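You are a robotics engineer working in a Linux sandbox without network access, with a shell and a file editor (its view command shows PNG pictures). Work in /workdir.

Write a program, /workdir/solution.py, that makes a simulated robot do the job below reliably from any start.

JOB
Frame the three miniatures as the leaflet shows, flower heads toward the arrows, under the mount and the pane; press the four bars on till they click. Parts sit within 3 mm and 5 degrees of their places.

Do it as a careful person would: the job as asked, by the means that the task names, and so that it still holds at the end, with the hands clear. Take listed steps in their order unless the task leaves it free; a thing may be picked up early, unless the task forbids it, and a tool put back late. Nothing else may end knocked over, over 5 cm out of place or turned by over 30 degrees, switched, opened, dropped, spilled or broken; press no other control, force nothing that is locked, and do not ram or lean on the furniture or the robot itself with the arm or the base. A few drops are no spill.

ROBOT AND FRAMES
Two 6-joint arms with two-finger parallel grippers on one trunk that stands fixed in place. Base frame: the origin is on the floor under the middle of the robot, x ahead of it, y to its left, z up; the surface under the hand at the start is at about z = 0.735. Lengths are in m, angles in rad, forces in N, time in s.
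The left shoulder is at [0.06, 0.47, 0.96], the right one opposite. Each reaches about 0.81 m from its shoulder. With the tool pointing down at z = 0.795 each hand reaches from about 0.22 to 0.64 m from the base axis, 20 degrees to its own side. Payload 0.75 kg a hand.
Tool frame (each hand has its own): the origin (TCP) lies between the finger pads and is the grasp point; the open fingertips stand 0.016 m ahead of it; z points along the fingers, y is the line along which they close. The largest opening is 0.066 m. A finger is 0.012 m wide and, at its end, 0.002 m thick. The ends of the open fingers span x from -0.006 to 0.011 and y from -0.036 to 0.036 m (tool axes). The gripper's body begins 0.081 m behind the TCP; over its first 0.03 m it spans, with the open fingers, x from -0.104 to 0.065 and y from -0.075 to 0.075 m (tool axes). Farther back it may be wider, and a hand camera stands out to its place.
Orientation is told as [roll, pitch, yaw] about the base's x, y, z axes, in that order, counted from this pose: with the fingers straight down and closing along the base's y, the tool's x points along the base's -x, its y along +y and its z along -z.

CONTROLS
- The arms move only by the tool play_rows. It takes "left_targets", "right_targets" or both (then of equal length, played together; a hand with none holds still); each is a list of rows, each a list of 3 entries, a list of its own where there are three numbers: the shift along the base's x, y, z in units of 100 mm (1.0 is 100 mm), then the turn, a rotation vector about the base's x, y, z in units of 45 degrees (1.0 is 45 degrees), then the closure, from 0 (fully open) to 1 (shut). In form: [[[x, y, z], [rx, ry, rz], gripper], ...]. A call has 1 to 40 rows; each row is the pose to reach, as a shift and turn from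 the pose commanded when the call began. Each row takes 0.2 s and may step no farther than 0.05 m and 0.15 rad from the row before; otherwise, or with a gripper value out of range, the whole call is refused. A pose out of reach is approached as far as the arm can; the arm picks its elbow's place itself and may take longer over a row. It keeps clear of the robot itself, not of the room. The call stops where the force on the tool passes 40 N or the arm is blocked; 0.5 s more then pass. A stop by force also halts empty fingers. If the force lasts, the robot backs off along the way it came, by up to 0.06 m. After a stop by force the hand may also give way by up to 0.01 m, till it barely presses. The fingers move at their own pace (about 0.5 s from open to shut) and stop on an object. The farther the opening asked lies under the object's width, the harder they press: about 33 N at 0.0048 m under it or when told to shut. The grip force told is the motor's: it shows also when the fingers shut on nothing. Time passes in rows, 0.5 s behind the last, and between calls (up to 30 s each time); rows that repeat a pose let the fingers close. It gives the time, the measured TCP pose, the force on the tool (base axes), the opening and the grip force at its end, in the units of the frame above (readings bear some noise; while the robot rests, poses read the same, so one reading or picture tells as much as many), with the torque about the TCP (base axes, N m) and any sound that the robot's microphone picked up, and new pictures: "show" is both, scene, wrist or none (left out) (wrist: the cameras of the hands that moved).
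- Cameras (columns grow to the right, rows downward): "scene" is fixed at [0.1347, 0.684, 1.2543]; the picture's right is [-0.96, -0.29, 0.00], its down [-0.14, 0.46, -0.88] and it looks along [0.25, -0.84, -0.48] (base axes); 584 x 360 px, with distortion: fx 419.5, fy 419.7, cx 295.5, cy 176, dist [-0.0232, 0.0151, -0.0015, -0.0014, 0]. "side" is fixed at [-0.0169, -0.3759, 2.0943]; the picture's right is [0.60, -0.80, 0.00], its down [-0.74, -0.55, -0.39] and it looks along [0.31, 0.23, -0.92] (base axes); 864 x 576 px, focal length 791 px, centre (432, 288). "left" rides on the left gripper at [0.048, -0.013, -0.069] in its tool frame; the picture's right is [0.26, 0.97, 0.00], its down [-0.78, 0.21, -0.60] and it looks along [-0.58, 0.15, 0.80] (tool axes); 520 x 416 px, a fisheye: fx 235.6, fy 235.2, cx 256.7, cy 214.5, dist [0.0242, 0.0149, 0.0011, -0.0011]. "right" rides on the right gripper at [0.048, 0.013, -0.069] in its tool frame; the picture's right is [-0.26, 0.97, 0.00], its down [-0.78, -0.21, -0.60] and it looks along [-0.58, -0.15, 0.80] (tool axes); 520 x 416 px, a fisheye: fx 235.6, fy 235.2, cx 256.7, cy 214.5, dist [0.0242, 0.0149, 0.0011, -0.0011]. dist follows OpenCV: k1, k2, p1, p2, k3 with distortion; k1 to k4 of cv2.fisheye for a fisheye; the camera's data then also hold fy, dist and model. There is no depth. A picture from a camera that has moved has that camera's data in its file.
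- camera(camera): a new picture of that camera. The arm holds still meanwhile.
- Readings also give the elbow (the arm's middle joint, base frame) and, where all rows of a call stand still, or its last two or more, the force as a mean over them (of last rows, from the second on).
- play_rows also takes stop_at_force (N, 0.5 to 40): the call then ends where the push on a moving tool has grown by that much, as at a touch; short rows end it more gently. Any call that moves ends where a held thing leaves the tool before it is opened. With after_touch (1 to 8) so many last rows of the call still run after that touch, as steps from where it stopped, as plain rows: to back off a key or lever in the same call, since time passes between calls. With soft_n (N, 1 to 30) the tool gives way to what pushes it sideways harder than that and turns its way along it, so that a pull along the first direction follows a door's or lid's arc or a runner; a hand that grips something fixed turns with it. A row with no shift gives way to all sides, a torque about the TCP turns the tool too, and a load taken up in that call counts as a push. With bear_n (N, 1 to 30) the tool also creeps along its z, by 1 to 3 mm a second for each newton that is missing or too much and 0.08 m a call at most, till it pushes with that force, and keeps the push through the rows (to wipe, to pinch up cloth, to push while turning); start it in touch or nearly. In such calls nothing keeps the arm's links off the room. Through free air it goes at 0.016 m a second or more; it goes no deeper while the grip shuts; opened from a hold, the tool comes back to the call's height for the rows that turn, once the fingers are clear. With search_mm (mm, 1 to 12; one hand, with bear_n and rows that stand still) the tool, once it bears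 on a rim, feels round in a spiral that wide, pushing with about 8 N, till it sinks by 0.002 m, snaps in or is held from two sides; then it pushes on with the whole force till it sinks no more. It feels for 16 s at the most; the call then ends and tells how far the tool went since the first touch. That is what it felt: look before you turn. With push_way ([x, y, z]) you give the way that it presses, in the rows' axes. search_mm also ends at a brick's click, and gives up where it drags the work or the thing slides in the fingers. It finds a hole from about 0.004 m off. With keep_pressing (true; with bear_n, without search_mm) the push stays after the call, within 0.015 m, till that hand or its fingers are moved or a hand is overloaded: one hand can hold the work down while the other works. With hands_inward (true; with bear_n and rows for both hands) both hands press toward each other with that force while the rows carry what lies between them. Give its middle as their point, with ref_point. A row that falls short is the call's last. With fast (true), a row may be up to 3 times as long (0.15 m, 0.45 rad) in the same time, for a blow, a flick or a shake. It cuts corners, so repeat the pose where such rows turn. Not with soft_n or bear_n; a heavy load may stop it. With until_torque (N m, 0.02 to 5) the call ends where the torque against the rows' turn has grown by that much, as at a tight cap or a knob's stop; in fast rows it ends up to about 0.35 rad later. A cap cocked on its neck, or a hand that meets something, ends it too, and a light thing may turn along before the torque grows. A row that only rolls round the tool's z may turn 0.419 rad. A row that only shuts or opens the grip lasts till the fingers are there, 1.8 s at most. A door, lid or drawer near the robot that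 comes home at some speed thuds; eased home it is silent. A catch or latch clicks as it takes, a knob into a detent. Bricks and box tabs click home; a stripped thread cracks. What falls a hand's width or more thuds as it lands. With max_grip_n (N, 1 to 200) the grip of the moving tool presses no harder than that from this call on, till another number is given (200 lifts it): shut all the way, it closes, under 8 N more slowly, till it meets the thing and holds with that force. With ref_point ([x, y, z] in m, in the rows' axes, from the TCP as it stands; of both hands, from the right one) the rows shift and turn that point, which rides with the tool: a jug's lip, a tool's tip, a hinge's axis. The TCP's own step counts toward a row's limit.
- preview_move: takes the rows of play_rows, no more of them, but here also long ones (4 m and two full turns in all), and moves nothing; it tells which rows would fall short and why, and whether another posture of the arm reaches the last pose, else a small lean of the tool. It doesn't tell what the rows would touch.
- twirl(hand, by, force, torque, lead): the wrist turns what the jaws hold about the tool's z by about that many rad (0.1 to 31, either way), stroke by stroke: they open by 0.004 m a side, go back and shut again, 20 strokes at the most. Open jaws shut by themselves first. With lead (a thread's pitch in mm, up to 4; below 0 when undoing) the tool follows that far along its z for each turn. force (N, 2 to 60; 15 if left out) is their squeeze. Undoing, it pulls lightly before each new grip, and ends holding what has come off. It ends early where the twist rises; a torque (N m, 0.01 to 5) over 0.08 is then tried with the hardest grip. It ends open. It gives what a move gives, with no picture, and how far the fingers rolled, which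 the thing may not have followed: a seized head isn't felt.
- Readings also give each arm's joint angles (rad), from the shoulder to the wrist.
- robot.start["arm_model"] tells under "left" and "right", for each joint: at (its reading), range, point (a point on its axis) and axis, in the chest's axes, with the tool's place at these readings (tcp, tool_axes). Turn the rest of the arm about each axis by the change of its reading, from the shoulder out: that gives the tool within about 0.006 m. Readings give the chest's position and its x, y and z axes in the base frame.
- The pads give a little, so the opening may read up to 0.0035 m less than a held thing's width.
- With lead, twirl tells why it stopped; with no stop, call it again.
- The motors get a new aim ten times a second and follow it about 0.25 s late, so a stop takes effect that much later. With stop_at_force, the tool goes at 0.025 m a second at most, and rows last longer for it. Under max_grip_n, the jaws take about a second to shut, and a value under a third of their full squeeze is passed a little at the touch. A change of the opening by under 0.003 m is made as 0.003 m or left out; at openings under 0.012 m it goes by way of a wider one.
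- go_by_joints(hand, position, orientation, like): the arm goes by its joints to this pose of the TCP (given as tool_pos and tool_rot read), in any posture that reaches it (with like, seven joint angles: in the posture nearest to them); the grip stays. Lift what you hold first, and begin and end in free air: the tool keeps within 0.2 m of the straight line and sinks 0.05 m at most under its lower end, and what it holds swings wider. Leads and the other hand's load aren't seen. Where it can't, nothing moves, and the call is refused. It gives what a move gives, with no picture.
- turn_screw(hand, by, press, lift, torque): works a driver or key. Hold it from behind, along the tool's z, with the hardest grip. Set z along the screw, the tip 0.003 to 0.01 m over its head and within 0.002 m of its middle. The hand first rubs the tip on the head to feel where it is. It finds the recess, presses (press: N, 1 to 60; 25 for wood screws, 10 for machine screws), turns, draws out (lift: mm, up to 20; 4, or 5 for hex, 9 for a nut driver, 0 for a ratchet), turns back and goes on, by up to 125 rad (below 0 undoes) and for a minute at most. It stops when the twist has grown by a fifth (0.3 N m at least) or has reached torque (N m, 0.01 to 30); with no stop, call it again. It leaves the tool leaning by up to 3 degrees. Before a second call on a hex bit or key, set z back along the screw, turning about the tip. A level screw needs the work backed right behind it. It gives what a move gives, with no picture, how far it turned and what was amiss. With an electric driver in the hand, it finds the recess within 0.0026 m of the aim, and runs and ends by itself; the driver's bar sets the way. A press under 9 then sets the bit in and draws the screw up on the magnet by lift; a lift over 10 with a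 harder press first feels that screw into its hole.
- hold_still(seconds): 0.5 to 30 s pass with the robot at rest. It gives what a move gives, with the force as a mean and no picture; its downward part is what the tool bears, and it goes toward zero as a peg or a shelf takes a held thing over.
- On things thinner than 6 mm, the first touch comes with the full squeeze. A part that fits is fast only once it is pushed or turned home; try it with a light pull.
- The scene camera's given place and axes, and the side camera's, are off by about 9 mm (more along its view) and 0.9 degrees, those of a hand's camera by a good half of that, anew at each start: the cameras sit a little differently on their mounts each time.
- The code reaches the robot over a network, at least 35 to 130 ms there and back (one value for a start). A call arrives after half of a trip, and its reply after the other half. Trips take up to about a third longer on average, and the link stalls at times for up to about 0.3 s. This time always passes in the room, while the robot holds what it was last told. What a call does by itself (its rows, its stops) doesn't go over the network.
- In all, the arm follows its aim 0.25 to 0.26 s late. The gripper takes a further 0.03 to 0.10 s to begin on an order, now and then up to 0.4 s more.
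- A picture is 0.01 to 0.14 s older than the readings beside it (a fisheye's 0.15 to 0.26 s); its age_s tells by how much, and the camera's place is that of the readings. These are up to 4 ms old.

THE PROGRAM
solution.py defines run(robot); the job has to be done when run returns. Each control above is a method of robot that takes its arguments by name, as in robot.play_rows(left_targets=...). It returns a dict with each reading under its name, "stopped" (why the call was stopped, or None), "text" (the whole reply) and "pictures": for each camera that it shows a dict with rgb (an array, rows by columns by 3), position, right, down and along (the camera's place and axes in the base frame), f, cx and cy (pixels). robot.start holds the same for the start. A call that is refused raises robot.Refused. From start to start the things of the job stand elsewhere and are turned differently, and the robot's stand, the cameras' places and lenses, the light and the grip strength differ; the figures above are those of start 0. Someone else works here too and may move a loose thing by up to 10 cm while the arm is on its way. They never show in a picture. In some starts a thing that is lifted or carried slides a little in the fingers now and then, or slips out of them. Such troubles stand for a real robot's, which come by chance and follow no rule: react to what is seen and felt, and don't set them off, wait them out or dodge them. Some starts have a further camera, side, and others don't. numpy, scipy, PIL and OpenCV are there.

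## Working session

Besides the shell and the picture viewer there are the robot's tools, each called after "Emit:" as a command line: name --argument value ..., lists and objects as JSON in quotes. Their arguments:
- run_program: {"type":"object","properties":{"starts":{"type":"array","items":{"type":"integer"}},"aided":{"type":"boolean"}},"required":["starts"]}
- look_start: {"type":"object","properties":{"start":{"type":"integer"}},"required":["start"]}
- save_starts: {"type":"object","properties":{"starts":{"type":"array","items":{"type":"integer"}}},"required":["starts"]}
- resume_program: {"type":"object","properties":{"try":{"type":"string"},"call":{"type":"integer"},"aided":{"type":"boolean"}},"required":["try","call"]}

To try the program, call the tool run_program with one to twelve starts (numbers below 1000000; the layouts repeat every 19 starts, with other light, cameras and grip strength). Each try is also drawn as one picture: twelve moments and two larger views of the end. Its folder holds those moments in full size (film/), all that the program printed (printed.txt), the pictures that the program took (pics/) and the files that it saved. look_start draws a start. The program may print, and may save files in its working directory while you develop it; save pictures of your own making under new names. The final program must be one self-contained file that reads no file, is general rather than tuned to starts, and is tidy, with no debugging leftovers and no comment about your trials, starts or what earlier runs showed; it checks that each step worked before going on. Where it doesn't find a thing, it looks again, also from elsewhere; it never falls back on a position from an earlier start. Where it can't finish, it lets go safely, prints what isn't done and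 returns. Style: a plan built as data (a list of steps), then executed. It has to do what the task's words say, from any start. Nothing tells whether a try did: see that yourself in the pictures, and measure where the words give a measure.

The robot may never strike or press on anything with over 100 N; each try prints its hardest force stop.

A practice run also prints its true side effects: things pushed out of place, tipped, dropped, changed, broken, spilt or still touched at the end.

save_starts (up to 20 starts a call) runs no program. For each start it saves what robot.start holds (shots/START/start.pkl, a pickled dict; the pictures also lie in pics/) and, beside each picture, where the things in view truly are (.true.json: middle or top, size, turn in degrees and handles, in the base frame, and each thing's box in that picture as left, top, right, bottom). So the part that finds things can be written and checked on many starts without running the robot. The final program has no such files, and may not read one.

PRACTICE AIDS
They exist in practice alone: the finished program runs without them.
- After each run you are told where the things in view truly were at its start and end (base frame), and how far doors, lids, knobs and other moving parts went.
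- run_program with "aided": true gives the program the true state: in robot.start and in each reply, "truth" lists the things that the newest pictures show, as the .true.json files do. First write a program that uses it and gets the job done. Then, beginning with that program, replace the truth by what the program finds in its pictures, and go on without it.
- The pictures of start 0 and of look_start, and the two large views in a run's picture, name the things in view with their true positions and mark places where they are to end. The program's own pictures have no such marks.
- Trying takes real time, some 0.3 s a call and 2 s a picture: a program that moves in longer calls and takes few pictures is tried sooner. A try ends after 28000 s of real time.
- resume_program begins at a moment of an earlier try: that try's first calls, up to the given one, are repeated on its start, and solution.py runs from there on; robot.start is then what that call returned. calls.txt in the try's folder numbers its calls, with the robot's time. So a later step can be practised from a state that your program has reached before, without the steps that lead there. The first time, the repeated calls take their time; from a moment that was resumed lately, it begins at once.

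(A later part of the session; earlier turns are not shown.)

```bash
cd /workdir; cat src/g_move.py src/h_plan.py
```

```text
# ---------------------------------------------------------------- paths

CRUISE = TABLE + 0.07
LONGEST_REACH = 0.587
BULGES = (0, -0.04, 0.04, -0.09, 0.09, -0.15)


def distances(points, things, farthest=0.03):
    """How far each point lies from the nearest of the things, up to a limit."""
    least = np.full(points.shape[:-1], farthest)
    for thing in things:
        local = carry(inv(thing.now()), points)
        near = ((local > thing.shape.hull[0] - farthest) & (local < thing.shape.hull[-1] + farthest)).all(-1)
        least[near] = np.minimum(least[near], thing.shape.distance(local[near]))
    return least


def joint_path(hand, tools, angles):
    path = [angles]
    for tool in tools:
        path.append(hand.angles_for(tool, path[-1]))
    return path[1:]


def line(start, goal, step=0.02):
    way = gap(start, goal)
    count = max(2, int(max(norm(way[:3]) / step, norm(way[3:]) / 0.12)) + 1)
    return [moved(start, way * k / count) for k in range(1, count + 1)]


def arc(chain, start, goal, bulge, long_way):
    """Poses along an arc round the shoulder that bulges along x, with the hand spinning the short or the long way."""
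    ends = []
    for tool in (start, goal):
        wrist = chain.wrist(tool) - chain.shoulder
        ends.append(np.array([np.hypot(*wrist[:2]), np.arctan2(wrist[1], wrist[0]), wrist[2], heading(tool)]))
    leans = [turn(-Z_AXIS * heading(tool)) @ tool[:3, :3] for tool in (start, goal)]
    lean = turn_of(leans[1] @ leans[0].T)
    way = ends[1] - ends[0]
    way[3] = wrapped(way[3]) - long_way * np.copysign(2 * np.pi, wrapped(way[3]))
    length = norm(way[:3] * [1, 0.6, 1]) + 3 * abs(bulge)
    count = int(max(length / 0.04, np.hypot(way[3], norm(lean)) / 0.13)) + 2
    tools = []
    for share in np.arange(1, count + 1) / count:
        radius, bearing, height, yaw = ends[0] + share * way
        axes = turn(Z_AXIS * yaw) @ turn(lean * share) @ leans[0]
        ahead = radius * np.cos(bearing) + bulge * np.sin(np.pi * share) ** 0.6
        wrist = chain.shoulder + [ahead, radius * np.sin(bearing), height]
        tools.append(pose(wrist + chain.hand_length * axes[:, 2], axes))
    return np.array(tools)


def swing(hand, start, goal):
    """Poses along the way on which all joints turn evenly."""
    chain = hand.chain
    first, last = chain.inverse(start, hand.arm.angles), chain.inverse(goal, chain.posture(goal))
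    return np.array([chain.forward(angles)[0] for angles in np.linspace(first, last, int(norm(last - first) / 0.08) + 3)[1:]])


def flight(hand, goal):
    """The joint path up, over and down to a pose that keeps clear of the things, and a load over the table.

    None if there is none.
    """
    start, bulk, obstacles = hand.now(), hand.bulk(), hand.scene.besides(hand.load())
    over = [raised(tool, max(0, CRUISE - carry(tool, bulk)[:, 2].min())) for tool in (start, goal)]
    rise = line(start, over[0]) if over[0][2, 3] > start[2, 3] + 2 * MM else []
    fall = line(over[1], goal) if over[1][2, 3] > goal[2, 3] + 2 * MM else []
    arcs = [(0, arc(hand.chain, *over, *way)) for way in itertools.product(BULGES, (False, True))]
    options = []
    for cost, tools in (*arcs, (100, swing(hand, *over))):
        room = distances(carry_all(tools, bulk), obstacles).min(1)
        if hand.load():
            cost += (np.maximum(0.04 - hand.scene.inside((tools @ hand.load().pose)[:, :3, 3]), 0) ** 2).sum() / 0.025 ** 2
        reach = norm(hand.chain.wrist(tools) - hand.chain.shoulder, axis=1)
        if room.min() > min(0.004, room[0] - MM, room[-1] - MM) and reach.max() < LONGEST_REACH + 0.012:
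            options.append((cost + len(tools) + (np.maximum(0.025 - room, 0) ** 2).sum() / 0.005 ** 2, tools))
    for _, tools in sorted(options, key=lambda option: option[0]):
        path = joint_path(hand, [*rise, *tools, *fall], hand.arm.angles)
        if all(hand.chain.room(angles) > 0 for angles in path[len(rise):]):
            return path
    return None
# ---------------------------------------------------------------- choosing hands, grips and resting places

LEG_COST = 10.0
TOUCH_OPENING = 4 * MM


class Trouble(Exception):
    """Something did not go as meant; the step may be tried again."""


@dataclass
class Leg:
    """One carry of a part: by which hand, in which grip, and to which pose on which thing."""
    hand: Hand
    grip: np.ndarray
    support: Thing
    place: np.ndarray

    def target(self):
        return self.support.now() @ self.place

    def over(self, part, height):
        """The tool's pose that holds the part so high above its target."""
        return raised(self.target(), height) @ inv(part.pose)

    def slid(self, part):
        """Whether the held part has left this grip."""
        slide = six_of(pose(-FINGERTIPS) @ part.pose @ self.grip @ pose(FINGERTIPS))
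        return norm(slide[:3]) > 2.5 * MM or norm(slide[3:]) > 5 * DEG

    def check_grip(self, part):
        if self.slid(part):
            raise Trouble(f"the {part.name} slid in the jaws")


def strain(hand, wrists):
    """A cost for how far the arm has to stretch; endless beyond its reach."""
    reach = norm(wrists - hand.chain.shoulder, axis=-1)
    return np.where(reach > LONGEST_REACH, np.inf, (np.maximum(reach - 0.52, 0) / 0.03) ** 2)


def hindrance(tools, opening, things):
    """A cost for how near the gripper comes to the things; endless where it would run into them."""
    fingers, body = (carry_all(tools, points) for points in gripper_points(opening))
    by_fingers, by_body = distances(fingers + 2 * MM * Z_AXIS, things).min(-1), distances(body, things).min(-1)
    cost = np.interp(by_fingers / MM, (-2, 0, 0.8, 2, 3), (120, 14, 4, 1, 0))
    cost += (np.maximum(20 * MM - by_body, 0) / (6 * MM)) ** 2
    return np.where((by_fingers < -2 * MM) | (by_body < 8 * MM), np.inf, cost)


def mistrust(hand, tools):
    """A cost for poses like those where this hand was in trouble."""
    cost = np.zeros(len(tools))
    for tool in hand.shunned:
        near = norm(tools[:, :2, 3] - tool[:2, 3], axis=1) < 0.03
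        cost += 6 * near * np.exp(-(norm(tools[:, :3, :3] - tool[:3, :3], axis=(1, 2)) / 0.25) ** 2)
    return cost


def free_places(scene, kit, part, margin=6 * MM, uneven=0):
    """The places on a board, or on the table between the things, that have room for a part."""
    others, cell = scene.besides(part, kit.table, kit.trunk), 5 * MM
    grid = lattice(np.arange(0.1, 0.8, cell), np.arange(-0.7, 0.7, cell), [TABLE])[:, :, 0]
    level = np.where(distances(grid + 3 * MM * Z_AXIS, others) < 2 * MM, 6 * MM, 0)
    level[(distances(grid + 14 * MM * Z_AXIS, others) < 7 * MM) | (scene.inside(grid) < cell)] = np.nan
    places = np.array([flat(x, y, TABLE, yaw) for x, y, yaw in itertools.product(
        np.arange(0.26, 0.6, 0.02), np.arange(-0.5, 0.51, 0.02), np.arange(8) * np.pi / 4)])
    footprint = lattice(*(np.linspace(-half, half, int(half / cell) + 2) for half in part.shape.size[:2] + margin), [0])
    cells = np.rint((carry_all(places, footprint.reshape(-1, 3)) - grid[0, 0]) / cell).astype(int)
    heights = level[cells[..., 0], cells[..., 1]]
    return [(kit.table, inv(kit.table.now()) @ raised(place, height.max()))
            for place, height in zip(places, heights) if np.ptp(height) <= uneven]


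def resting_places(scene, kit, part):
    """Where a part can be put down and taken anew: on the free stands and, but for a sheet, on level places."""
    others = [other for other in kit.parts if other in scene.besides(part)]
    stands = [(board, stand) for board in kit.boards if board in scene.things and len(board.shape.boxes) > 1
              for stand in part.stands if distances(carry(board.now() @ stand, part.shape.points), others).min() > 4 * MM]
    return stands if isinstance(part, Sheet) else stands + free_places(scene, kit, part)


def cheapest_chain(cost, awkward, final):
    """The cheapest chain of up to three legs from place 0 to a final place, given a cost for each place and hold.

    Gives its cost and its legs as (from, hold, to).
    """
    to_go, choices = np.where(final, 0, np.inf), []
    for _ in range(3):
        onward = cost + to_go[:, None]
        totals = cost + onward.min(0) + awkward + LEG_COST
        choices.append((totals.argmin(1), onward.argmin(0)))
        to_go = np.where(final, 0, totals.min(1))
    place, chain = 0, []
    for holds, ends in reversed(choices):
        if not final[place]:
            chain.append((place, holds[place], ends[holds[place]]))
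            place = chain[-1][2]
    return to_go[0], chain


def effort(hands, tools, opening, things):
    """For each hand, a cost for taking each of the tool's poses."""
    return hindrance(tools, opening, things) + [strain(hand, hand.chain.wrist(tools)) + mistrust(hand, tools) for hand in hands]


def route(scene, part, goals, rests=()):
    """The cost and the first leg of the easiest way to one of the goals, by way of resting places if need be."""
    places, hands, others = [(part, np.eye(4)), *goals, *rests], scene.hands, scene.besides(part)
    poses = np.array([support.now() @ place for support, place in places])
    final = np.isin(np.arange(len(places)), 1 + np.arange(len(goals)))
    grips, awkward = leaning_grips(part.holds())
    held = part.holder in hands
    if held:
        grips, awkward = np.vstack([grips, [inv(part.pose)]]), np.r_[awkward, 3]
    cost = np.stack([strain(hand, carry_all(poses, hand.chain.wrist(grips))) for hand in hands], 1)
    if held:
        cost[0], rolls = np.inf, np.zeros(cost.shape[1:])
        cost[0, hands.index(part.holder), -1] = -3
    else:
        rolled = np.array([effort(hands, poses[0] @ part.rolled(grips, roll), part.opening, others) + (roll / (4 * DEG)) ** 2
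                           for roll in part.rolls])
        cost[0], rolls = rolled.min(0), np.take(part.rolls, rolled.argmin(0))
    weighed, tried = {0}, {(0, side, len(grips) - 1) for side in (0, 1) if held}

    def grip_at(place, side, grip):
        return part.rolled(grips[grip], rolls[side, grip] * (place == 0))

    while True:
        total, chain = cheapest_chain(cost.reshape(len(places), -1), np.tile(awkward, len(hands)), final)
        if np.isinf(total):
            return total, None
        stops = [(place, *divmod(hold, len(grips))) for start, hold, end in chain for place in (start, end)]
        unweighed = {stop[0] for stop in stops} - weighed
        if unweighed:
            for place in unweighed:
                cost[place] = effort(hands, poses[place] @ grips, part.opening, others)
            weighed |= unweighed
        elif tried.issuperset(stops):
            return total, Leg(hands[stops[0][1]], grip_at(*stops[0]), *places[stops[1][0]])
        else:
            for stop in set(stops) - tried:
                if not hands[stop[1]].can_take(poses[stop[0]] @ grip_at(*stop), part.opening):
                    cost[stop] = np.inf
            tried.update(stops)


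def tipped(upset, grip):
    """The lowest pose over a level place from which a part in this grip falls over, and how far it drops from there."""
    fingers, body = gripper_points(upset.opening)
    options = []
    for vector in upset.tips:
        tip = pose(axes=turn(vector)) @ pose(-upset.shape.hull.mean(0))
        lowest = carry(tip, upset.shape.hull)[:, 2].min()
        lift = max(MM - lowest, 3 * MM - carry(tip @ grip, fingers)[:, 2].min(), 13 * MM - carry(tip @ grip, body)[:, 2].min())
        options.append((raised(tip, lift), lift + lowest))
    return min(options, key=lambda option: option[1])


def tipping_pose(scene, kit, upset):
    """Where the hand that holds a part best lets it fall over: low, with room, and where it can be taken up again."""
    hand, grip, lifts = upset.holder, inv(upset.pose), np.array([0, 10, 20, 30]) * MM
    tool, tools, costs = tipped(upset, grip)[0] @ grip, [], []
    for margin, uneven, cost in ((30 * MM, 0, 0), (16 * MM, 0, 3), (16 * MM, 7 * MM, 6), (6 * MM, 7 * MM, 12)):
        for support, place in free_places(scene, kit, upset, margin, uneven):
            at = support.now() @ place
            far = min(strain(each, at[:3, 3] + 0.2 * Z_AXIS).clip(0, 8) for each in scene.hands)
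            near_edge = (max(0.12 - scene.inside(at[:3, 3]), 0) / 0.02) ** 2
            tools += [raised(at @ tool, lift) for lift in lifts]
            costs += [cost + far + near_edge + (lift / (8 * MM)) ** 2 for lift in lifts]
    tools = np.reshape(tools, (-1, 4, 4))
    for _, column in itertools.islice(by_ease([hand], [tools, raised(tools, 0.05)], upset.opening, scene.besides(upset), costs), 200):
        if flight(hand, raised(tools[column], 0.01)):
            return tools[column]
    raise Trouble(f"there is no place to turn the {upset.name} over")


def touching(point, axes):
    """The tool's pose with the lowest edge of its shut fingertips at a point."""
    return pose(point - axes @ (FINGERTIPS + X_AXIS * np.clip(-40 * MM * axes[2, 0], -5 * MM, 5 * MM)), axes)


def by_ease(hands, tools, opening, things, awkward):
    """The hands that can take all poses of a column of the tool's poses, each with that column, the easiest first."""
    cost = np.max([effort(hands, row, opening, things) for row in tools], 0) + awkward
    for side, hand in enumerate(hands):
        away = tools[0] - hand.now()
        cost[side] += 0.3 * norm(away[:, :3, :3], axis=(1, 2)) + 3 * norm(away[:, :3, 3], axis=1)
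    for side, column in zip(*np.unravel_index(np.argsort(cost, None), cost.shape)):
        if cost[side, column] < np.inf and all(hands[side].can_take(row[column], opening) for row in tools):
            yield hands[side], column


def easiest(*choice):
    for hand, column in by_ease(*choice):
        return hand, column
    raise Trouble("no hand gets there")


def toucher(scene, points):
    """The hand, and the tool's axes, that suit best to push down on some points with the shut fingertips."""
    turns = np.array(list(itertools.product(np.arange(12) * 30 * DEG, LEANS[LEANS >= 0])))
    axes = np.array([leaning_down(*angles) for angles in turns])
    tools = np.array([[raised(touching(point, each), 5 * MM) for each in axes] for point in points])
    hand, column = easiest(scene.hands, tools, TOUCH_OPENING, scene.things, (turns[:, 1] / (12 * DEG)) ** 2)
    return hand, axes[column]
```

```bash
cd /workdir; cat src/i_skills.py
```

```text
# ---------------------------------------------------------------- skills

TIP_POINTS = FINGERTIPS + np.array([(20, 0, 0), (-10, 17, 0), (-10, -17, 0)]) * MM


class Worker:
    """Looks, moves, picks, lays and presses."""

    def __init__(self, robot):
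        self.scene, self.kit = Scene(), Kit()
        self.hands = [Hand(robot, self.scene, side) for side in ("left", "right")]
        self.clicks_counted = 0
        for fixed in (self.kit.table, self.kit.trunk):
            self.scene.put(fixed, fixed.rest, spread(0.01, 0.01))

    def clicks(self):
        return sum(hand.arm.snaps for hand in self.hands)

    def look(self, hand, *loose):
        """Takes a picture and follows the things in it, of which some may have moved. Gives it and their fits."""
        view, fits, load = hand.picture(), {}, hand.load()
        for thing in sorted(self.scene.things, key=lambda thing: (thing is not load, -len(thing.shape.boxes))):
            if len(thing.shape.points) and self.scene.knows(thing) and norm(gap(thing.now(), hand.now())[:3]) < 0.4:
                leeway = thing.lying(5, 3) if thing in loose else None
                if thing is load:
                    leeway = spread([4, 0.2, 4], [1, 8, 1], inv(load.pose) @ pose(FINGERTIPS))
                fits[thing] = self.scene.track(hand, view, thing, leeway)
        return view, {thing: fit for thing, fit in fits.items() if fit}

    def lose(self, thing, reason):
        thing.lost_at, thing.seated = thing.now(), False
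        thing.losses += 1
        self.scene.forget(thing)
        raise Trouble(f"the {thing.name} {reason}")

    def confirm(self, hand, thing):
        """Looks whether a thing is still in its place. One that was missed and then found there again is believed."""
        view, fits = self.look(hand, thing)
        invisible = not len(thing.shape.points) or (thing.shape.glassy and thing.framed)
        if not (thing.back_in_place() or invisible or (thing in fits and thing.confirmed(view, fits[thing]))):
            self.lose(thing, "is not where it was")

    def go(self, hand, path, free=True):
        arrived, part = hand.arm.follow(path, free), hand.load()
        reason = hand.arm.reply["stopped"] or "it could not reach its goal"
        if part and not arrived:
            self.jaws(hand, 0)
        if part and hand.arm.opening < part.width - 6 * MM:
            self.lose(part, f"slipped out of the {hand.side} hand")
        if not arrived:
            hand.shunned.append(hand.chain.forward(path[-1] + hand.errors[:6])[0])
            raise Trouble(f"the {hand.side} hand stopped: {reason}")

    def steer(self, hand, goal, free=True):
        self.go(hand, joint_path(hand, line(hand.now(), goal), hand.arm.angles), free)

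    def fly(self, hand, goal):
        path = flight(hand, goal)
        if path is None:
            hand.shunned.append(goal)
            raise Trouble(f"the {hand.side} hand has no clear way to its goal")
        self.go(hand, path)

    def park(self, hand):
        goal = pose((0.3, np.copysign(0.52, hand.chain.shoulder[1]), 0.92), leaning_down(0))
        if norm(gap(hand.now(), goal)[:3]) > 0.05:
            self.fly(hand, goal)

    def travel(self, hand, goal, opening=None):
        """Takes the other hand out of the way and this one to a pose, setting empty jaws on the way."""
        self.park(next(other for other in self.hands if other is not hand))
        if opening is not None and not hand.load():
            hand.arm.closure = 1 - opening / FULL_OPENING
        self.fly(hand, goal)

    def jaws(self, hand, opening):
        hand.arm.closure = 1 - opening / FULL_OPENING
        hand.arm.play([hand.arm.aim])

    def nudge(self, hand, goal, points, free=True):
        """A small move by the joints that promise the least error at some points that ride with the tool.

        A joint that slides comes to rest a little off, the more so after a very short slide.
        """
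        tool, rates = hand.now(), hand.error_rates()[:, :6]
        weights = np.array([1, 1, 0.5])
        rows = np.vstack([weights[:, None] * (tool[:3, :3] @ (rates[:3] + np.cross(rates[3:].T, point).T))
                          for point in points] + [0.08 * tool[:3, :3] @ rates[3:]])
        wanted = np.r_[((carry(goal, points) - carry(tool, points)) * weights).ravel(), 0.08 * gap(tool, goal)[3:]]
        options = []
        for chosen in itertools.product((0, 1), repeat=6):
            if any(chosen):
                step = np.linalg.lstsq(rows * chosen, wanted, rcond=1e-6)[0] * chosen
                slip = np.interp(np.abs(step), [0.001, 0.005], [0.0025, 0.0012]) * chosen
                options.append((norm(wanted - rows @ step) ** 2 + norm(rows * slip) ** 2, step))
        self.go(hand, [hand.arm.angles + min(options, key=lambda option: option[0])[1]], free)

    def settle(self, hand, goal, points, sideways, upward, free=True):
        """Nudges the tool until some points that ride with it are near their goal. Tells whether they were at once."""
        for count in range(8):
            off = np.abs(carry(goal, points) - carry(hand.now(), points))
            if off[:, :2].max() < sideways and off[:, 2].max() < upward:
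                break
            self.nudge(hand, goal, points, free)
        return count == 0

    def grasp(self, hand, thing, grip, width):
        """Comes down round a thing, looking on the way, and shuts the jaws where it has this width."""
        planned, opening = thing.now(), opening_for(width)
        top = thing.shape.size[2] - carry(grip, FINGERTIPS)[2] + 5 * MM * abs(grip[2, 0])
        points = carry(inv(grip), thing.shape.corners.clip(-0.05, 0.05))

        def over(height):
            return raised(thing.now() @ grip, height)

        self.travel(hand, over(0.075), opening)
        for height in (top + 0.02, top + 0.005):
            self.confirm(hand, thing)
            change = gap(planned, thing.now())
            if norm(change[:3]) > 0.015 or norm(change[3:]) > 8 * DEG:
                raise Trouble(f"the {thing.name} lies otherwise than it seemed from afar")
            self.steer(hand, over(height))
        for height, sideways, upward in np.array([(top / MM + 3.5, 1.1, 1.5), (0, 2, 0.7), (0, 2, 1)]) * MM:
            self.settle(hand, over(height), points, sideways, upward, free=height > 0)
            if thing not in self.look(hand)[1]:
                self.steer(hand, raised(hand.now(), 0.03))
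                self.lose(thing, "moved as the fingers came down")
        self.jaws(hand, 0)
        if abs(hand.arm.opening - width + 1.5 * MM) > 3.5 * MM + 10 * MM * abs(grip[2, 1]):
            self.jaws(hand, opening)
            hand.shunned.append(hand.now())
            self.lose(thing, "was not caught by the jaws")

    def pick(self, hand, part, grip):
        roll = abs(grip[2, 1]) / DEG
        self.grasp(hand, part, grip, part.width)
        held = inv(hand.now()) @ part.now()
        held[1, 3] -= carry(held, part.shape.size * Z_AXIS / 2)[1]
        doubt = spread([0.8, 0.3, 0.8 + roll / 10], [0.8 + roll / 2, 1, 1], inv(held) @ pose(FINGERTIPS))
        self.scene.put(part, held, doubt, hand)
        self.look(hand)
        self.steer(hand, raised(hand.now(), 0.03))
        self.look(hand)

    def lay(self, part, leg):
        """Carries a held part over its place and lowers it, anew each time it lands on a rim. Tells whether it got down.

        A sinking hand tends to stray away from its shoulder, so it aims a little short.
        """
        hand, framed = leg.hand, leg.support is self.kit.frame
        rims, proud, play = (part.rims, part.proud, 0.5 * MM) if framed else ((0,), MM, 2.5 * MM)
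        self.travel(hand, leg.over(part, rims[0] + 0.04))
        self.confirm(hand, leg.support)
        short = 0.4 * MM * unit(carry(inv(leg.target()), hand.chain.shoulder) * (1, 1, 0))
        for along in np.array([0, 0, 0, 0.6, -0.6, 0, 1, -1, 0]) * MM:
            aim, rim = replace(leg, place=leg.place @ pose(short + along * X_AXIS)), rims[-1]
            if part.misfit(aim.target())[2] > rim + 1.5 * MM:
                rim = rims[0]
                leg.check_grip(part)
                self.steer(hand, aim.over(part, rim + 0.014))
                self.confirm(hand, leg.support)
            for _ in range(3):
                leg.check_grip(part)
                self.settle(hand, aim.over(part, rim + 0.0025), part.corners_held(), play, 1.3 * MM)
                self.look(hand)
                if part.misfit(aim.target())[0] < 1.4 * play:
                    break
            if self.lower(part, aim, rims[-1], proud, play):
                return True
        return False

    def lower(self, part, leg, rim, proud, play):
        """Lowers a part in short steps. Tells whether it is down, or at least too deep inside the rim to be lifted."""
        stalls = 0
        for _ in range(12):
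            before = part.misfit(leg.target())[1]
            self.nudge(leg.hand, leg.over(part, max(before - 3 * MM, proud - MM)), part.corners_held(), free=False)
            self.scene.loosen(self.kit.frame, spread([0.2, 0.2, 0], [0, 0, 0.1]))
            self.look(leg.hand, leg.support)
            aside, lowest, highest = part.misfit(leg.target())
            inside = (lowest + highest) / 2 < rim - 1.8 * MM and rim > proud + 2 * MM
            if highest < proud + 1.3 * MM if inside else (highest < proud + 2.5 * MM and aside < 1.5 * play):
                return True
            stalls += lowest > before - 0.7 * MM
            if leg.slid(part) or stalls >= (6 if inside else 2):
                break
        return inside

    def release(self, part, leg):
        """Opens the jaws, rises and looks how the part lies."""
        hand = leg.hand
        self.jaws(hand, min(part.opening, part.width + 8 * MM))
        at = inv(leg.target()) @ part.now()
        self.scene.put(part, leg.place @ flat(*at[:2, 3], 0, yaw_of(at)), spread([0.7, 0.7, 1.5], [1.5, 1, 1]), leg.support)
        part.seated, part.lost_at = part.framed, None
        self.steer(hand, raised(hand.now(), 0.035))
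        self.confirm(hand, part)
        aside, _, highest = part.misfit(leg.target())
        part.seated = part.framed and (part.shape.glassy or (aside < 2.2 * MM and highest < part.proud + 3.3 * MM))

    def put_down(self, part):
        for places in (resting_places, free_places):
            leg = route(self.scene, part, places(self.scene, self.kit, part))[1]
            if leg:
                self.lay(part, leg)
                return self.release(part, leg)
        raise Trouble(f"there is no place to put the {part.name} down")

    def turn_over(self, upset):
        """Takes up a part that has fallen over, tips it past its balance on a free place and lets it down there."""
        others = self.scene.besides(upset)
        if upset.holder not in self.hands:
            grips, awkward = leaning_grips(upset.holds())
            awkward += [(tipped(upset, grip)[1] / (6 * MM)) ** 2 for grip in grips]
            grips = np.vstack([upset.rolled(grips, roll) for roll in upset.rolls])
            awkward = np.concatenate([awkward + (roll / (4 * DEG)) ** 2 for roll in upset.rolls])
            hand, column = easiest(self.hands, [upset.now() @ grips], upset.opening, others, awkward)
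            self.pick(hand, upset, grips[column])
        hand = upset.holder
        goal = tipping_pose(self.scene, self.kit, upset)
        self.travel(hand, raised(goal, 0.01))
        self.settle(hand, goal, TIP_POINTS, 4 * MM, 1.2 * MM, free=False)
        self.jaws(hand, upset.opening)
        self.scene.forget(upset)
        upset.original.lost_at = upset.now()
        self.steer(hand, raised(pose(-0.03 * goal[:3, 2] * (1, 1, 0)) @ goal, 5 * MM))

    def let_go(self, hand):
        """Lowers what the hand holds onto whatever is beneath it, and opens the jaws."""
        part, drops = hand.load(), np.arange(0, 0.4, 2 * MM)
        points = carry_all(np.array([raised(hand.now(), -drop) for drop in drops]),
                           np.vstack([hand.bulk(), carry(part.pose, part.shape.points)]))
        drop = drops[(distances(points, self.scene.besides(part)).min(1) < 2 * MM).argmax()]
        hand.arm.follow(joint_path(hand, line(hand.now(), raised(hand.now(), -drop)), hand.arm.angles), free=False)
        self.jaws(hand, part.opening)
        self.scene.put(part, part.now(), part.lying(5, 3))

    def touch(self, hand, axes, thing, point):
        """Sets the shut fingertips down lightly on a point of the frame or of a thing in it. Gives their height."""
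        def over(height):
            return raised(touching(carry(thing.now(), point), axes), height)

        self.travel(hand, over(0.04), TOUCH_OPENING)
        self.confirm(hand, self.kit.frame)
        self.steer(hand, over(0.014))
        self.look(hand)
        self.settle(hand, over(0.006), TIP_POINTS, 1.2 * MM, 1.5 * MM)
        for height in (0.002, -0.002, -0.004):
            self.nudge(hand, over(height), TIP_POINTS, free=False)
        return carry(hand.now(), FINGERTIPS)[2] - self.kit.frame.now()[2, 3]

    def rub(self, hand, shifts):
        """Moves the fingertips along a level track while they bear on what they touch, leading them where they lag."""
        start = hand.now()
        for shift in shifts:
            goal, lead = pose(shift) @ start, -3 * MM * Z_AXIS
            for _ in range(3):
                self.steer(hand, pose(lead) @ goal, free=False)
                lag = gap(hand.now(), goal)[:3] * (1, 1, 0)
                if norm(lag) < MM:
                    break
                lead = lead + lag.clip(-3 * MM, 3 * MM)

    def rub_about(self, hand, size):
        """Rubs to and fro across and along the frame, so that a part that lies on a rim drops in."""
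        track = np.array([(0, 1, 0), (0, -1, 0), (0, 0, 0), (1, 0, 0), (-1, 0, 0), (0, 0, 0)])
        self.rub(hand, size * track @ self.kit.frame.now()[:3, :3].T)

    def bear_down(self, hand):
        """Pushes straight down, harder and harder, until there is a click. Tells whether there was one."""
        arm, snaps, start, aim = hand.arm, hand.arm.snaps, hand.now(), hand.arm.aim
        for _ in range(13):
            drift = carry(hand.now(), FINGERTIPS) - carry(start, FINGERTIPS)
            aim = pose((-0.7 * drift[0], -0.7 * drift[1], -3 * MM)) @ aim
            if arm.snaps > snaps or norm(drift) > 6 * MM or not arm.play([aim]):
                break
        return arm.snaps > snaps

    def lift_off(self, hand):
        self.steer(hand, raised(hand.now(), 0.035))
        self.scene.loosen(self.kit.frame, spread([1.5, 1.5, 0], [0, 0, 0.8]))
        self.confirm(hand, self.kit.frame)
```

```bash
cd /workdir; cat src/j_job.py; cat w/dbg.py
```

```text
# ---------------------------------------------------------------- the job

TABLE_SPOTS = [(0.3, -0.03), (0.51, -0.08), (0.52, -0.28), (0.55, -0.47), (0.3, -0.42), (0.3, -0.22),
               (0.3, 0.1), (0.48, 0.2), (0.48, 0.38), (0.3, 0.35)]
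SEARCH_AREA = np.array([(-0.17, -0.25), (0.3, 0.25)])
LEAFLET_AREA = np.array([(0, -0.2), (0.3, 0.2)])
WALL_PIECE = 33.6 * MM
WAYS_TO_LOOK = [(0.235, 0), (0.19, 35 * DEG), (0.19, -35 * DEG)]


class Framer(Worker):
    """The steps of the job, each of which makes one attempt."""

    def look_at(self, spot, distance, yaw, lean=None):
        """Looks at a spot of the table. Gives the hand and its picture, or nothing if no hand gets there."""
        axes = leaning_down(yaw, -np.interp(spot[0], (0.3, 0.65), (0, 33 * DEG)) if lean is None else lean)
        tool = pose((max(spot[0], 0.28), spot[1], TABLE) - distance * axes[:, 2], axes)
        for hand in sorted(self.hands, key=lambda hand: (bool(hand.load()), abs(hand.chain.shoulder[1] - spot[1]))):
            room = distances(carry(tool, hand.bulk()), self.scene.besides(hand.load())).min()
            if room > 0.012 and strain(hand, hand.chain.wrist(tool)) < np.inf and hand.can_take(tool, FULL_OPENING):
                self.travel(hand, tool, FULL_OPENING)
                return hand, self.look(hand)[0]
        return None, None

    def searches(self, thing, spot):
        """What to look for, in which area, beside which things and on what.

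        A part that was lost may have fallen over, and may lie on the frame or on other parts.
        """
        kit, scene = self.kit, self.scene
        if thing is kit.leaflet:
            spot = kit.frame.now()[:2, 3]
        area = spot + (LEAFLET_AREA if thing is kit.leaflet else SEARCH_AREA)
        yield thing, *area, scene.things
        if isinstance(thing, Part) and thing.lost_at is not None and scene.knows(kit.frame):
            alike = [part for part in kit.parts if type(part) is type(thing) and (scene.knows(part) or part.fast)]
            walls = kit.walls if isinstance(thing, Bar) else []
            frame_area = kit.frame.now()[:2, 3] + [[-0.14], [0.14]]
            for upset in thing.upsets:
                yield upset, *area, [kit.frame, *alike]
            yield thing, *frame_area, alike, not thing.shape.glassy, kit.frame
            for upset in thing.upsets[:1]:
                yield upset, *frame_area, alike + walls, True, kit.frame
            for guise in () if thing.shape.glassy else (thing, *thing.upsets[:1]):
                yield guise, *area, [kit.frame, *alike], True

    def search(self, hand, view, thing, spot):
        """Searches a picture about a spot. Gives what it found, if anything."""
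        return next((way[0] for way in self.searches(thing, spot) if self.scene.discover(hand, view, *way)), None)

    def find(self, things, also=()):
        """Looks for things, first where they were lost and then all over the table, and for some more on the way."""
        located = self.scene.located
        stops = [(thing.lost_at[:2, 3], way, ()) for thing in things if thing.lost_at is not None and not located(thing)
                 for way in np.roll(WAYS_TO_LOOK, 1 - thing.losses, 0)]
        stops += [(spot, way, () if way[1] else also) for way in WAYS_TO_LOOK for spot in TABLE_SPOTS]
        for spot, way, extra in stops:
            missing = [thing for thing in (*extra, *things) if not located(thing)]
            if not missing:
                return
            hand, view = self.look_at(spot, *way)
            for thing in missing if hand else ():
                found = self.search(hand, view, thing, spot)
                if found and thing.lost_at is None:
                    self.scene.spanned = np.vstack([self.scene.spanned, carry(thing.now(), thing.shape.hull)])
                elif found is thing and not thing.back_in_place():
                    thing.lost_at = None
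        if not located(*things):
            raise Trouble("not found: " + ", ".join(thing.name for thing in things if not located(thing)))

    def find_parts(self):
        self.find(self.kit.loose_parts(), self.kit.boards)
        self.furnish_board()

    def fallen(self):
        return [upset for upset in self.kit.upsets if self.scene.knows(upset)]

    def furnish_board(self):
        """Gives the board on which the pictures lay at first its stands."""
        kit = self.kit
        if kit.pictures_spot is None:
            kit.pictures_spot = np.median([part.now()[:3, 3] for part in (*kit.miniatures, kit.mount, kit.pane)], 0)
        for board in kit.boards:
            if self.scene.knows(board) and norm(board.now()[:3, 3] - kit.pictures_spot) < 0.15:
                board.shape = board_shape(stands=True)

    def read_leaflet(self):
        """Gives each miniature the seat in which the leaflet's drawing from above shows its flower."""
        leaflet, hues = self.kit.leaflet, []
        for distance, yaw in ((0.165, 0), (0.18, 20 * DEG), (0.18, -20 * DEG)):
            foot = carry(leaflet.now(), DRAWN_WINDOWS[1] * X_AXIS)
            hand, view = self.look_at(foot[:2], distance, yaw, -40 * DEG)
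            at = hand and inv(hand.camera()) @ leaflet.now()
            if hand and view.shows(view.project(carry(at, DRAWN_WINDOWS))).all():
                hues.append(leaflet.hues(view, at))
                scores = {order: np.mean(hues, 0)[order, range(3)].sum() for order in itertools.permutations(range(3))}
                second, best = sorted(scores, key=scores.get)[-2:]
                if scores[best] > scores[second] + 0.03:
                    for miniature, window in zip(self.kit.miniatures, best):
                        miniature.seats = (flat((window - 1) * 60 * MM, 0, 13.8 * MM),)
                    return
        self.lose(leaflet, "could not be read")

    def overreach(self, reach):
        """How far the frame lies beyond where the nearer arm, stretched so far, gets to its middle."""
        x, y, _ = self.kit.frame.now()[:3, 3]
        ahead, across, _ = min((np.abs((x, y, 0) - hand.chain.shoulder) for hand in self.hands), key=norm)
        return ahead - np.sqrt(reach ** 2 - (across - 0.085) ** 2)

    def frame_is_near(self):
        return self.overreach(0.58) < 0 or any(bar.seated for bar in self.kit.bars)

    def pull_frame(self):
        """Takes the frame by its near wall, between two notches, and draws it as far as is needed and there is room."""
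        frame = self.kit.frame
        for part in filter(None, (hand.load() for hand in self.hands)):
            self.put_down(part)
        others = [thing for thing in self.scene.besides(frame, self.kit.table) if thing.holder is not frame]
        outline = carry(frame.now(), frame.shape.points * (1, 1, 0.2))
        pulls = np.linspace(self.overreach(0.555), self.overreach(0.575), 6)
        pull = next((pull for pull in pulls if distances(outline - pull * X_AXIS, others).min() > 6 * MM), pulls[-1])
        grips, awkward = leaning_grips([(0, np.pi / 2, -39 * MM, 16 * MM)])
        grips, away = np.vstack([pose(u * X_AXIS) @ grips for u in (-0.03, 0.03)]), pose(-pull * X_AXIS)
        tools = np.array([frame.now() @ grips, away @ frame.now() @ grips])
        hand, column = easiest(self.hands, tools, opening_for(WALL_PIECE), self.scene.things, np.tile(awkward, 2))
        self.grasp(hand, frame, grips[column], WALL_PIECE)
        start = hand.now()
        with suppress(Trouble):
            self.steer(hand, raised(away @ start, MM), free=False)
        self.jaws(hand, opening_for(WALL_PIECE))
        drawn = hand.now() @ inv(start) @ frame.pose
        self.scene.put(frame, flat(*drawn[:2, 3], frame.pose[2, 3], yaw_of(drawn)), frame.lying(3, 3))
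        self.lift_off(hand)

    def next_leg(self, part):
        taken = [bar.pose[:3, 3] for bar in self.kit.bars if bar.seated]
        goals = [(self.kit.frame, seat) for seat in part.seats if all(norm(seat[:3, 3] - spot) > 0.02 for spot in taken)]
        cost, leg = route(self.scene, part, goals)
        if cost > 2 * LEG_COST:
            cost, leg = route(self.scene, part, goals, resting_places(self.scene, self.kit, part))
        if leg is None:
            with suppress(Trouble):
                self.find(self.kit.boards)
            self.furnish_board()
            raise Trouble(f"there is no way to bring the {part.name} to its place")
        return leg

    def bring(self, part):
        """Carries a part to its seat, or to a resting place on the way there."""
        if part.holder not in self.hands or not self.scene.knows(part):
            leg = self.next_leg(part)
            self.pick(leg.hand, part, leg.grip)
        leg = self.next_leg(part)
        self.clicks_counted = self.clicks()
        try:
            stuck = not self.lay(part, leg) and leg.support is self.kit.frame
        except Trouble:
            if part in self.scene.things or part.misfit(leg.target())[0] > 10 * MM:
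                raise
            stuck = False
        if stuck:
            self.put_down(part)
            raise Trouble(f"the {part.name} does not go in from this grip")
        self.release(part, leg)
        if part.seated and isinstance(part, Miniature):
            self.build_in(part)

    def build_in(self, part):
        """Counts a part as a piece of the frame from now on."""
        frame = self.kit.frame
        seat = min(part.seats, key=lambda seat: part.misfit(frame.now() @ seat)[0])
        part.pose = seat if isinstance(part, Bar) else flat(*part.pose[:2, 3], seat[2, 3], yaw_of(part.pose))
        part.seated = part.fast = True
        self.scene.forget(part)
        if part.inlaid:
            frame.shape = frame.shape.topped(part.inlaid, part.pose)

    def feel_pane(self):
        """Feels whether the pane lies lower than the frame's rim, and rubs it in while it doesn't."""
        frame, mount, pane = self.kit.frame, self.kit.mount, self.kit.pane
        rim, middle = np.array([(30, -39, 25), (0, 0, 24)]) * MM
        hand, axes = toucher(self.scene, carry(frame.now(), [rim, middle]))
        level = self.touch(hand, axes, frame, rim)
        for enough, size in np.array([(1, 3), (0.7, 5), (0.5, 8), (0.4, 0)]) * MM:
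            depth = level - self.touch(hand, axes, frame, middle)
            if depth > enough or not size:
                break
            self.rub_about(hand, size)
            self.lift_off(hand)
        self.lift_off(hand)
        if depth > 3.2 * MM:
            self.lose(pane, "is not in the frame")
        if depth <= enough:
            pane.pose, pane.seated = flat(*pane.pose[:2, 3], rim[2], yaw_of(pane.pose)), False
            raise Trouble("the pane lies on the rim")
        self.build_in(mount)
        self.build_in(pane)

    def press(self, bar):
        """Presses a bar on until it clicks. While it doesn't, its ends are rubbed onto their pins; at last it is laid anew."""
        top, end = bar.shape.size * Z_AXIS, max(bar.shape.size[0] - 27 * MM, 0) * X_AXIS
        for loose_ends in ((), (top - end, top + end)):
            for point in loose_ends:
                hand, axes = toucher(self.scene, carry(bar.now(), [point]))
                self.touch(hand, axes, bar, point)
                self.rub_about(hand, 2 * MM)
                self.lift_off(hand)
            hand, axes = toucher(self.scene, carry(bar.now(), [top]))
            self.touch(hand, axes, bar, top)
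            if self.clicks() > self.clicks_counted or self.bear_down(hand):
                self.build_in(bar)
                return self.lift_off(hand)
            hand.shunned.append(hand.now())
            self.scene.loosen(bar, spread(1, 1))
            self.lift_off(hand)
        bar.seated = False

    def withdraw(self):
        """Puts down what is still held and takes both hands clear."""
        for hand in sorted(self.hands, key=lambda hand: hand.load() is None):
            for last_try in (False, False, True, True):
                with suppress(Trouble, hand.robot.Refused):
                    if hand.load() and last_try:
                        self.let_go(hand)
                    elif hand.load():
                        self.put_down(hand.load())
                    self.park(hand)
                    break


@dataclass
class Step:
    name: str
    attempt: Callable
    done: Callable
    tries: int


def make_plan(framer):
    kit = framer.kit

    def laying(part):
        return Step(f"lay the {part.name} in", partial(framer.bring, part), lambda: part.seated, 14)

    def pressing(bar):
        return Step(f"press the {bar.name} on", partial(framer.press, bar), lambda: bar.fast, 6)

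    return [
        Step("find the frame", partial(framer.find, [kit.frame]), lambda: framer.scene.knows(kit.frame), 3),
        Step("find the leaflet", partial(framer.find, [kit.leaflet]), lambda: framer.scene.knows(kit.leaflet), 3),
        Step("read the leaflet", framer.read_leaflet, lambda: all(part.seats for part in kit.miniatures), 3),
        Step("find the parts", framer.find_parts, lambda: framer.scene.located(*kit.loose_parts()), 3),
        Step("turn over what has fallen", lambda: framer.turn_over(framer.fallen()[0]), lambda: not framer.fallen(), 10),
        Step("bring the frame within reach", framer.pull_frame, framer.frame_is_near, 4),
        *map(laying, (*kit.miniatures, kit.mount, kit.pane)),
        Step("feel that the pane lies flat", framer.feel_pane, lambda: kit.pane.fast, 5),
        *(step for bar in kit.bars for step in (laying(bar), pressing(bar))),
    ]


def run(robot):
    framer = Framer(robot)
    plan = make_plan(framer)
    while (step := next((step for step in plan if not step.done()), None)) and step.tries:
        try:
            step.attempt()
        except (Trouble, robot.Refused) as trouble:
            print(f"{step.name}: {trouble}")
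        step.tries -= not step.done()
    framer.withdraw()
    print("Not done: " + "; ".join(step.name for step in plan if not step.done()) if step else "Done.")
import pickle,time,re,traceback
np.set_printoptions(suppress=True,precision=1,linewidth=220)
import builtins
_log=open('log.txt','w')
def print(*a,**k):
    k.pop('file',None); builtins.print(*a,file=_log,flush=True,**k)
    if len(a)==1 and isinstance(a[0],str) and re.match('[a-zA-Z]',a[0]): builtins.print(a[0][-900:])
def draw(v,items,s=2,gamma=.7):
    im=cv2.resize((255*(v.rgb[...,::-1].clip(0,255)/255)**gamma).astype(np.uint8),None,fx=s,fy=s,interpolation=cv2.INTER_CUBIC)
    for sh,at,hid in items:
        idx,px,n,c,w=v.edges(sh,at,hid)
        if not len(idx): continue
        o,st=v.steps(px,n,c,2,1.0); ok=((np.abs(o)<.7)&(st>0)).any(1)
        for p,k in zip(px,ok): cv2.circle(im,tuple(np.rint(((p+.5)*s-.5)*16).astype(int)),14,(0,255,0) if k else (0,0,255),-1,cv2.LINE_AA,4)
    return im
DBG=dict(n=0,fits=[],leg=None,part=None,phase='',t=0,calls=0,truth={},nudges=0)
nm=lambda t:''.join(w[:(1 if w in('first','second','one','other') else 5)] for w in t.name.split()[:2] if w!='miniature')
_match=Scene.match
def match(self,hand,view,thing,extra=0,start=None):
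    fit,acc=_match(self,hand,view,thing,extra,start); rec=[thing,fit,self.hiders(hand,thing),False,six_of(inv(self.sight(hand,thing)[0])@fit.pose),np.ndim(extra)>0]
    DBG['fits'].append(rec)
    def accept(): rec[3]=True; acc()
    return fit,accept
Scene.match=match
_look=Worker.look
def look(self,hand,*a):
    DBG['fits']=[]; view,fits=_look(self,hand,*a); DBG['n']+=1; n=DBG['n']
    recs=[r for r in DBG['fits'] if (fits[r[0]] is r[1] if r[0] in fits else not r[5])]
    s=' '.join('%s%s%s:%d/%.2f%s%s'%(nm(t),'' if ok else '=' if t in fits else '!','W'*wide,f.found,f.share,'x%.2f'%f.crosswise if f.crosswise<.8 and(t in a or t.holder is hand) else '','' if max(norm(e[:3])*1e3,norm(e[3:])/DEG)<1 else '(%.1fmm,%.1fd)'%(norm(e[:3])*1e3,norm(e[3:])/DEG)) for t,f,h,ok,e,wide in recs if t in a or t is DBG['part'] or t is self.kit.frame and f.found>6 or f.found>20 and (not ok or max(norm(e[:3])*1e3,norm(e[3:])/DEG)>2))
    print(' L%d t=%.0f c%d n%d %s'%(n,DBG['t'],DBG['calls'],DBG['nudges'],s),end=''); DBG['nudges']=0
    p,leg=DBG['part'],DBG['leg']
    if DBG['phase'] in('pick','lay','release'):
        if p.holder is hand: e=six_of(inv(leg.grip)@inv(p.pose)); print('\n     held',e[:3]*1e3,e[3:]/DEG,end='')
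        elif DBG['phase']=='pick': e=gap(p.now()@leg.grip,hand.now()); print('\n     tool',e[:3]*1e3,e[3:]/DEG,end='')
        if DBG['phase']!='pick': e=six_of(inv(leg.target())@p.now()); print('  part',e[:3]*1e3,e[3:]/DEG,'F',np.array(hand.arm.reply[hand.side+'_contact_force']),end='')
        print(' w %.1f'%(hand.arm.opening*1e3),end='')
    print()
    cv2.imwrite('L%03d.jpg'%n,draw(view,[(t.sought,f.pose,h) for t,f,h,ok,e,wide in recs]))
    pickle.dump(dict(lens=DBG['W'].hands[0].robot.start['pictures'][hand.side]|dict(rgb=None),seated={p.name:p.pose for p in self.kit.parts if p.fast},side=hand.side,camera=hand.camera(),tool=hand.now(),opening=hand.arm.opening,mount=hand.lens.mount,call=DBG['calls'],things={t.name:(t.now(),t.holder and getattr(t.holder,'name','hand')) for t in self.scene.things},rgb=cv2.imencode('.png',view.rgb.astype(np.uint8))[1]),open('L%03d.pkl'%n,'wb'))
    return view,fits
Worker.look=look
def wrap(name):
    f=getattr(Worker,name)
    def g(self,part,leg):
        DBG.update(part=part,leg=leg,phase=name)
        if name!='release': print('==',name,part.name,leg.hand.side,'grip',leg.grip[:3,3]*1e3,'lean %.0f roll %.0f'%(np.arcsin(leg.grip[2,0])/DEG,np.arcsin(leg.grip[2,1])/DEG),'on',leg.support.name,'from',part.now()[:3,3]*1e3,'to',leg.target()[:3,3]*1e3)
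        try: return f(self,leg.hand,part,leg.grip) if name=='pick' else f(self,part,leg)
        finally: DBG['phase']=''
    setattr(Worker,name,g)
for _n in('pick','lay','release'): wrap(_n)
_pick=Worker.pick
Worker.pick=lambda self,hand,part,grip:_pick(self,part,Leg(hand,grip,self.kit.table,inv(self.kit.table.now())@part.now()))
_touch=Worker.touch
def touch(self,hand,axes,thing,point):
    print('== touch',thing.name,point*1e3,hand.side,'lean %.0f'%(np.arccos(-axes[2,2])/DEG)); DBG['phase']='touch'; z=_touch(self,hand,axes,thing,point)
    print('   tips',carry(inv(thing.now())@hand.now(),FINGERTIPS)*1e3,'z %.2f'%(z*1e3),'F',hand.arm.reply[hand.side+'_contact_force']); DBG.update(phase='push',p0=hand.now(),hand=hand); return z
Worker.touch=touch
_lower=Worker.lower
def lower(self,*a): ok=_lower(self,*a); print('   ->lower',ok); return ok
Worker.lower=lower
_rub=Worker.rub
def rub(self,*a): print('   RUB',end=''); _rub(self,*a)
Worker.rub=rub
_lift=Worker.lift_off
def lift_off(self,hand): DBG['phase']=''; print(); _lift(self,hand)
Worker.lift_off=lift_off
_nudge=Worker.nudge
def nudge(self,hand,goal,*a,**k):
    DBG['nudges']+=1; _nudge(self,hand,goal,*a,**k)
    if DBG['phase']=='pick' and isinstance(DBG['part'],Sheet):
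        R=DBG['part'].now()[:3,:3].T; print('   ~ %.1f %.1f %.1f'%tuple(R@(carry(hand.now(),FINGERTIPS)-carry(goal,FINGERTIPS))*1e3),end='')
Worker.nudge=nudge
_disc=Scene.discover
def discover(self,hand,view,thing,*a,**k):
    ok=_disc(self,hand,view,thing,*a,**k)
    if ok: print('   found',thing.name,thing.now()[:3,3]*1e3,'%.0f'%(yaw_of(thing.now())/DEG),'tilt %.0f'%(np.arccos(thing.now()[2,2])/DEG))
    return ok
Scene.discover=discover
_hues=Leaflet.hues
def hues(self,view,at): h=_hues(self,view,at); print('   hues',(h*100).round(0).tolist()); return h
Leaflet.hues=hues
class Spy:
    def __init__(s,r): s.r=r; s.start=r.start; s.Refused=r.Refused
    def __getattr__(s,n):
        def f(**k):
            rep=getattr(s.r,n)(**k); DBG['calls']+=1; DBG['t']=rep.get('t',DBG['t'])
            for l in rep['text'].split('\n'):
                if re.search('heard|stopped|short by',l): print('   >> c%d'%DBG['calls'],l[:200])
            for t in rep.get('truth',()) if n=='camera' else ():
                key=t['name']; c=np.array(t['centre']); old=DBG['truth'].setdefault(key,[])
                if all(norm(c-o)>.006 for o in old):
                    held=DBG['part'] is not None and isinstance(DBG['part'].holder,Hand) and DBG['part'].name.split()[-2:][0] in key and DBG['part'] in DBG['W'].scene.things
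                    if len(old)>=1+('bar' in key and 'board' not in key) and not held: print('   TRUTH',key,c*1e3,t['yaw'],t['tilt'])
                    if not held: old.append(c)
            return rep
        return f
_take=Arm.take
def take(self,reply):
    _take(self,reply)
    if DBG['phase']=='push' and DBG['hand'].arm is self: print('  ',gap(DBG['p0'],DBG['hand'].now())[:3]*1e3,'%.0fN'%reply[self.side+'_contact_force'][2],end='')
Arm.take=take
_init=Worker.__init__
def init(self,robot): _init(self,robot); DBG['W']=self
Worker.__init__=init
_run=run
def run(robot):
    t0=time.time()
    try: _run(Spy(robot))
    except Exception: print(traceback.format_exc())
    print('robot time %.0f real %.0f cpu %.0f looks %d'%(DBG['t'],time.time()-t0,time.process_time(),DBG['n']))
_follow=Arm.follow
MOVES=[]
def follow(self,path,free=True):
    b,tr=self.angles,self.learnt.copy(); ok=_follow(self,path,free)
    MOVES.append(dict(side=self.side,call=DBG['calls'],n=len(path),free=free,before=b,prev=([b]+list(path))[-2],goal=path[-1],got=self.angles,cmd=self.chain.inverse(self.aim,self.angles),trail=tr,lead=self.trail(self.angles,np.zeros(6))[0],reach=norm(self.chain.wrist(self.read)-self.chain.shoulder),err=gap(self.chain.forward(path[-1])[0],self.read),ok=ok))
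    if len(MOVES)%5==0 or DBG['phase']=='pick': pickle.dump(MOVES,open('moves.pkl','wb'))
    return ok
Arm.follow=follow
```

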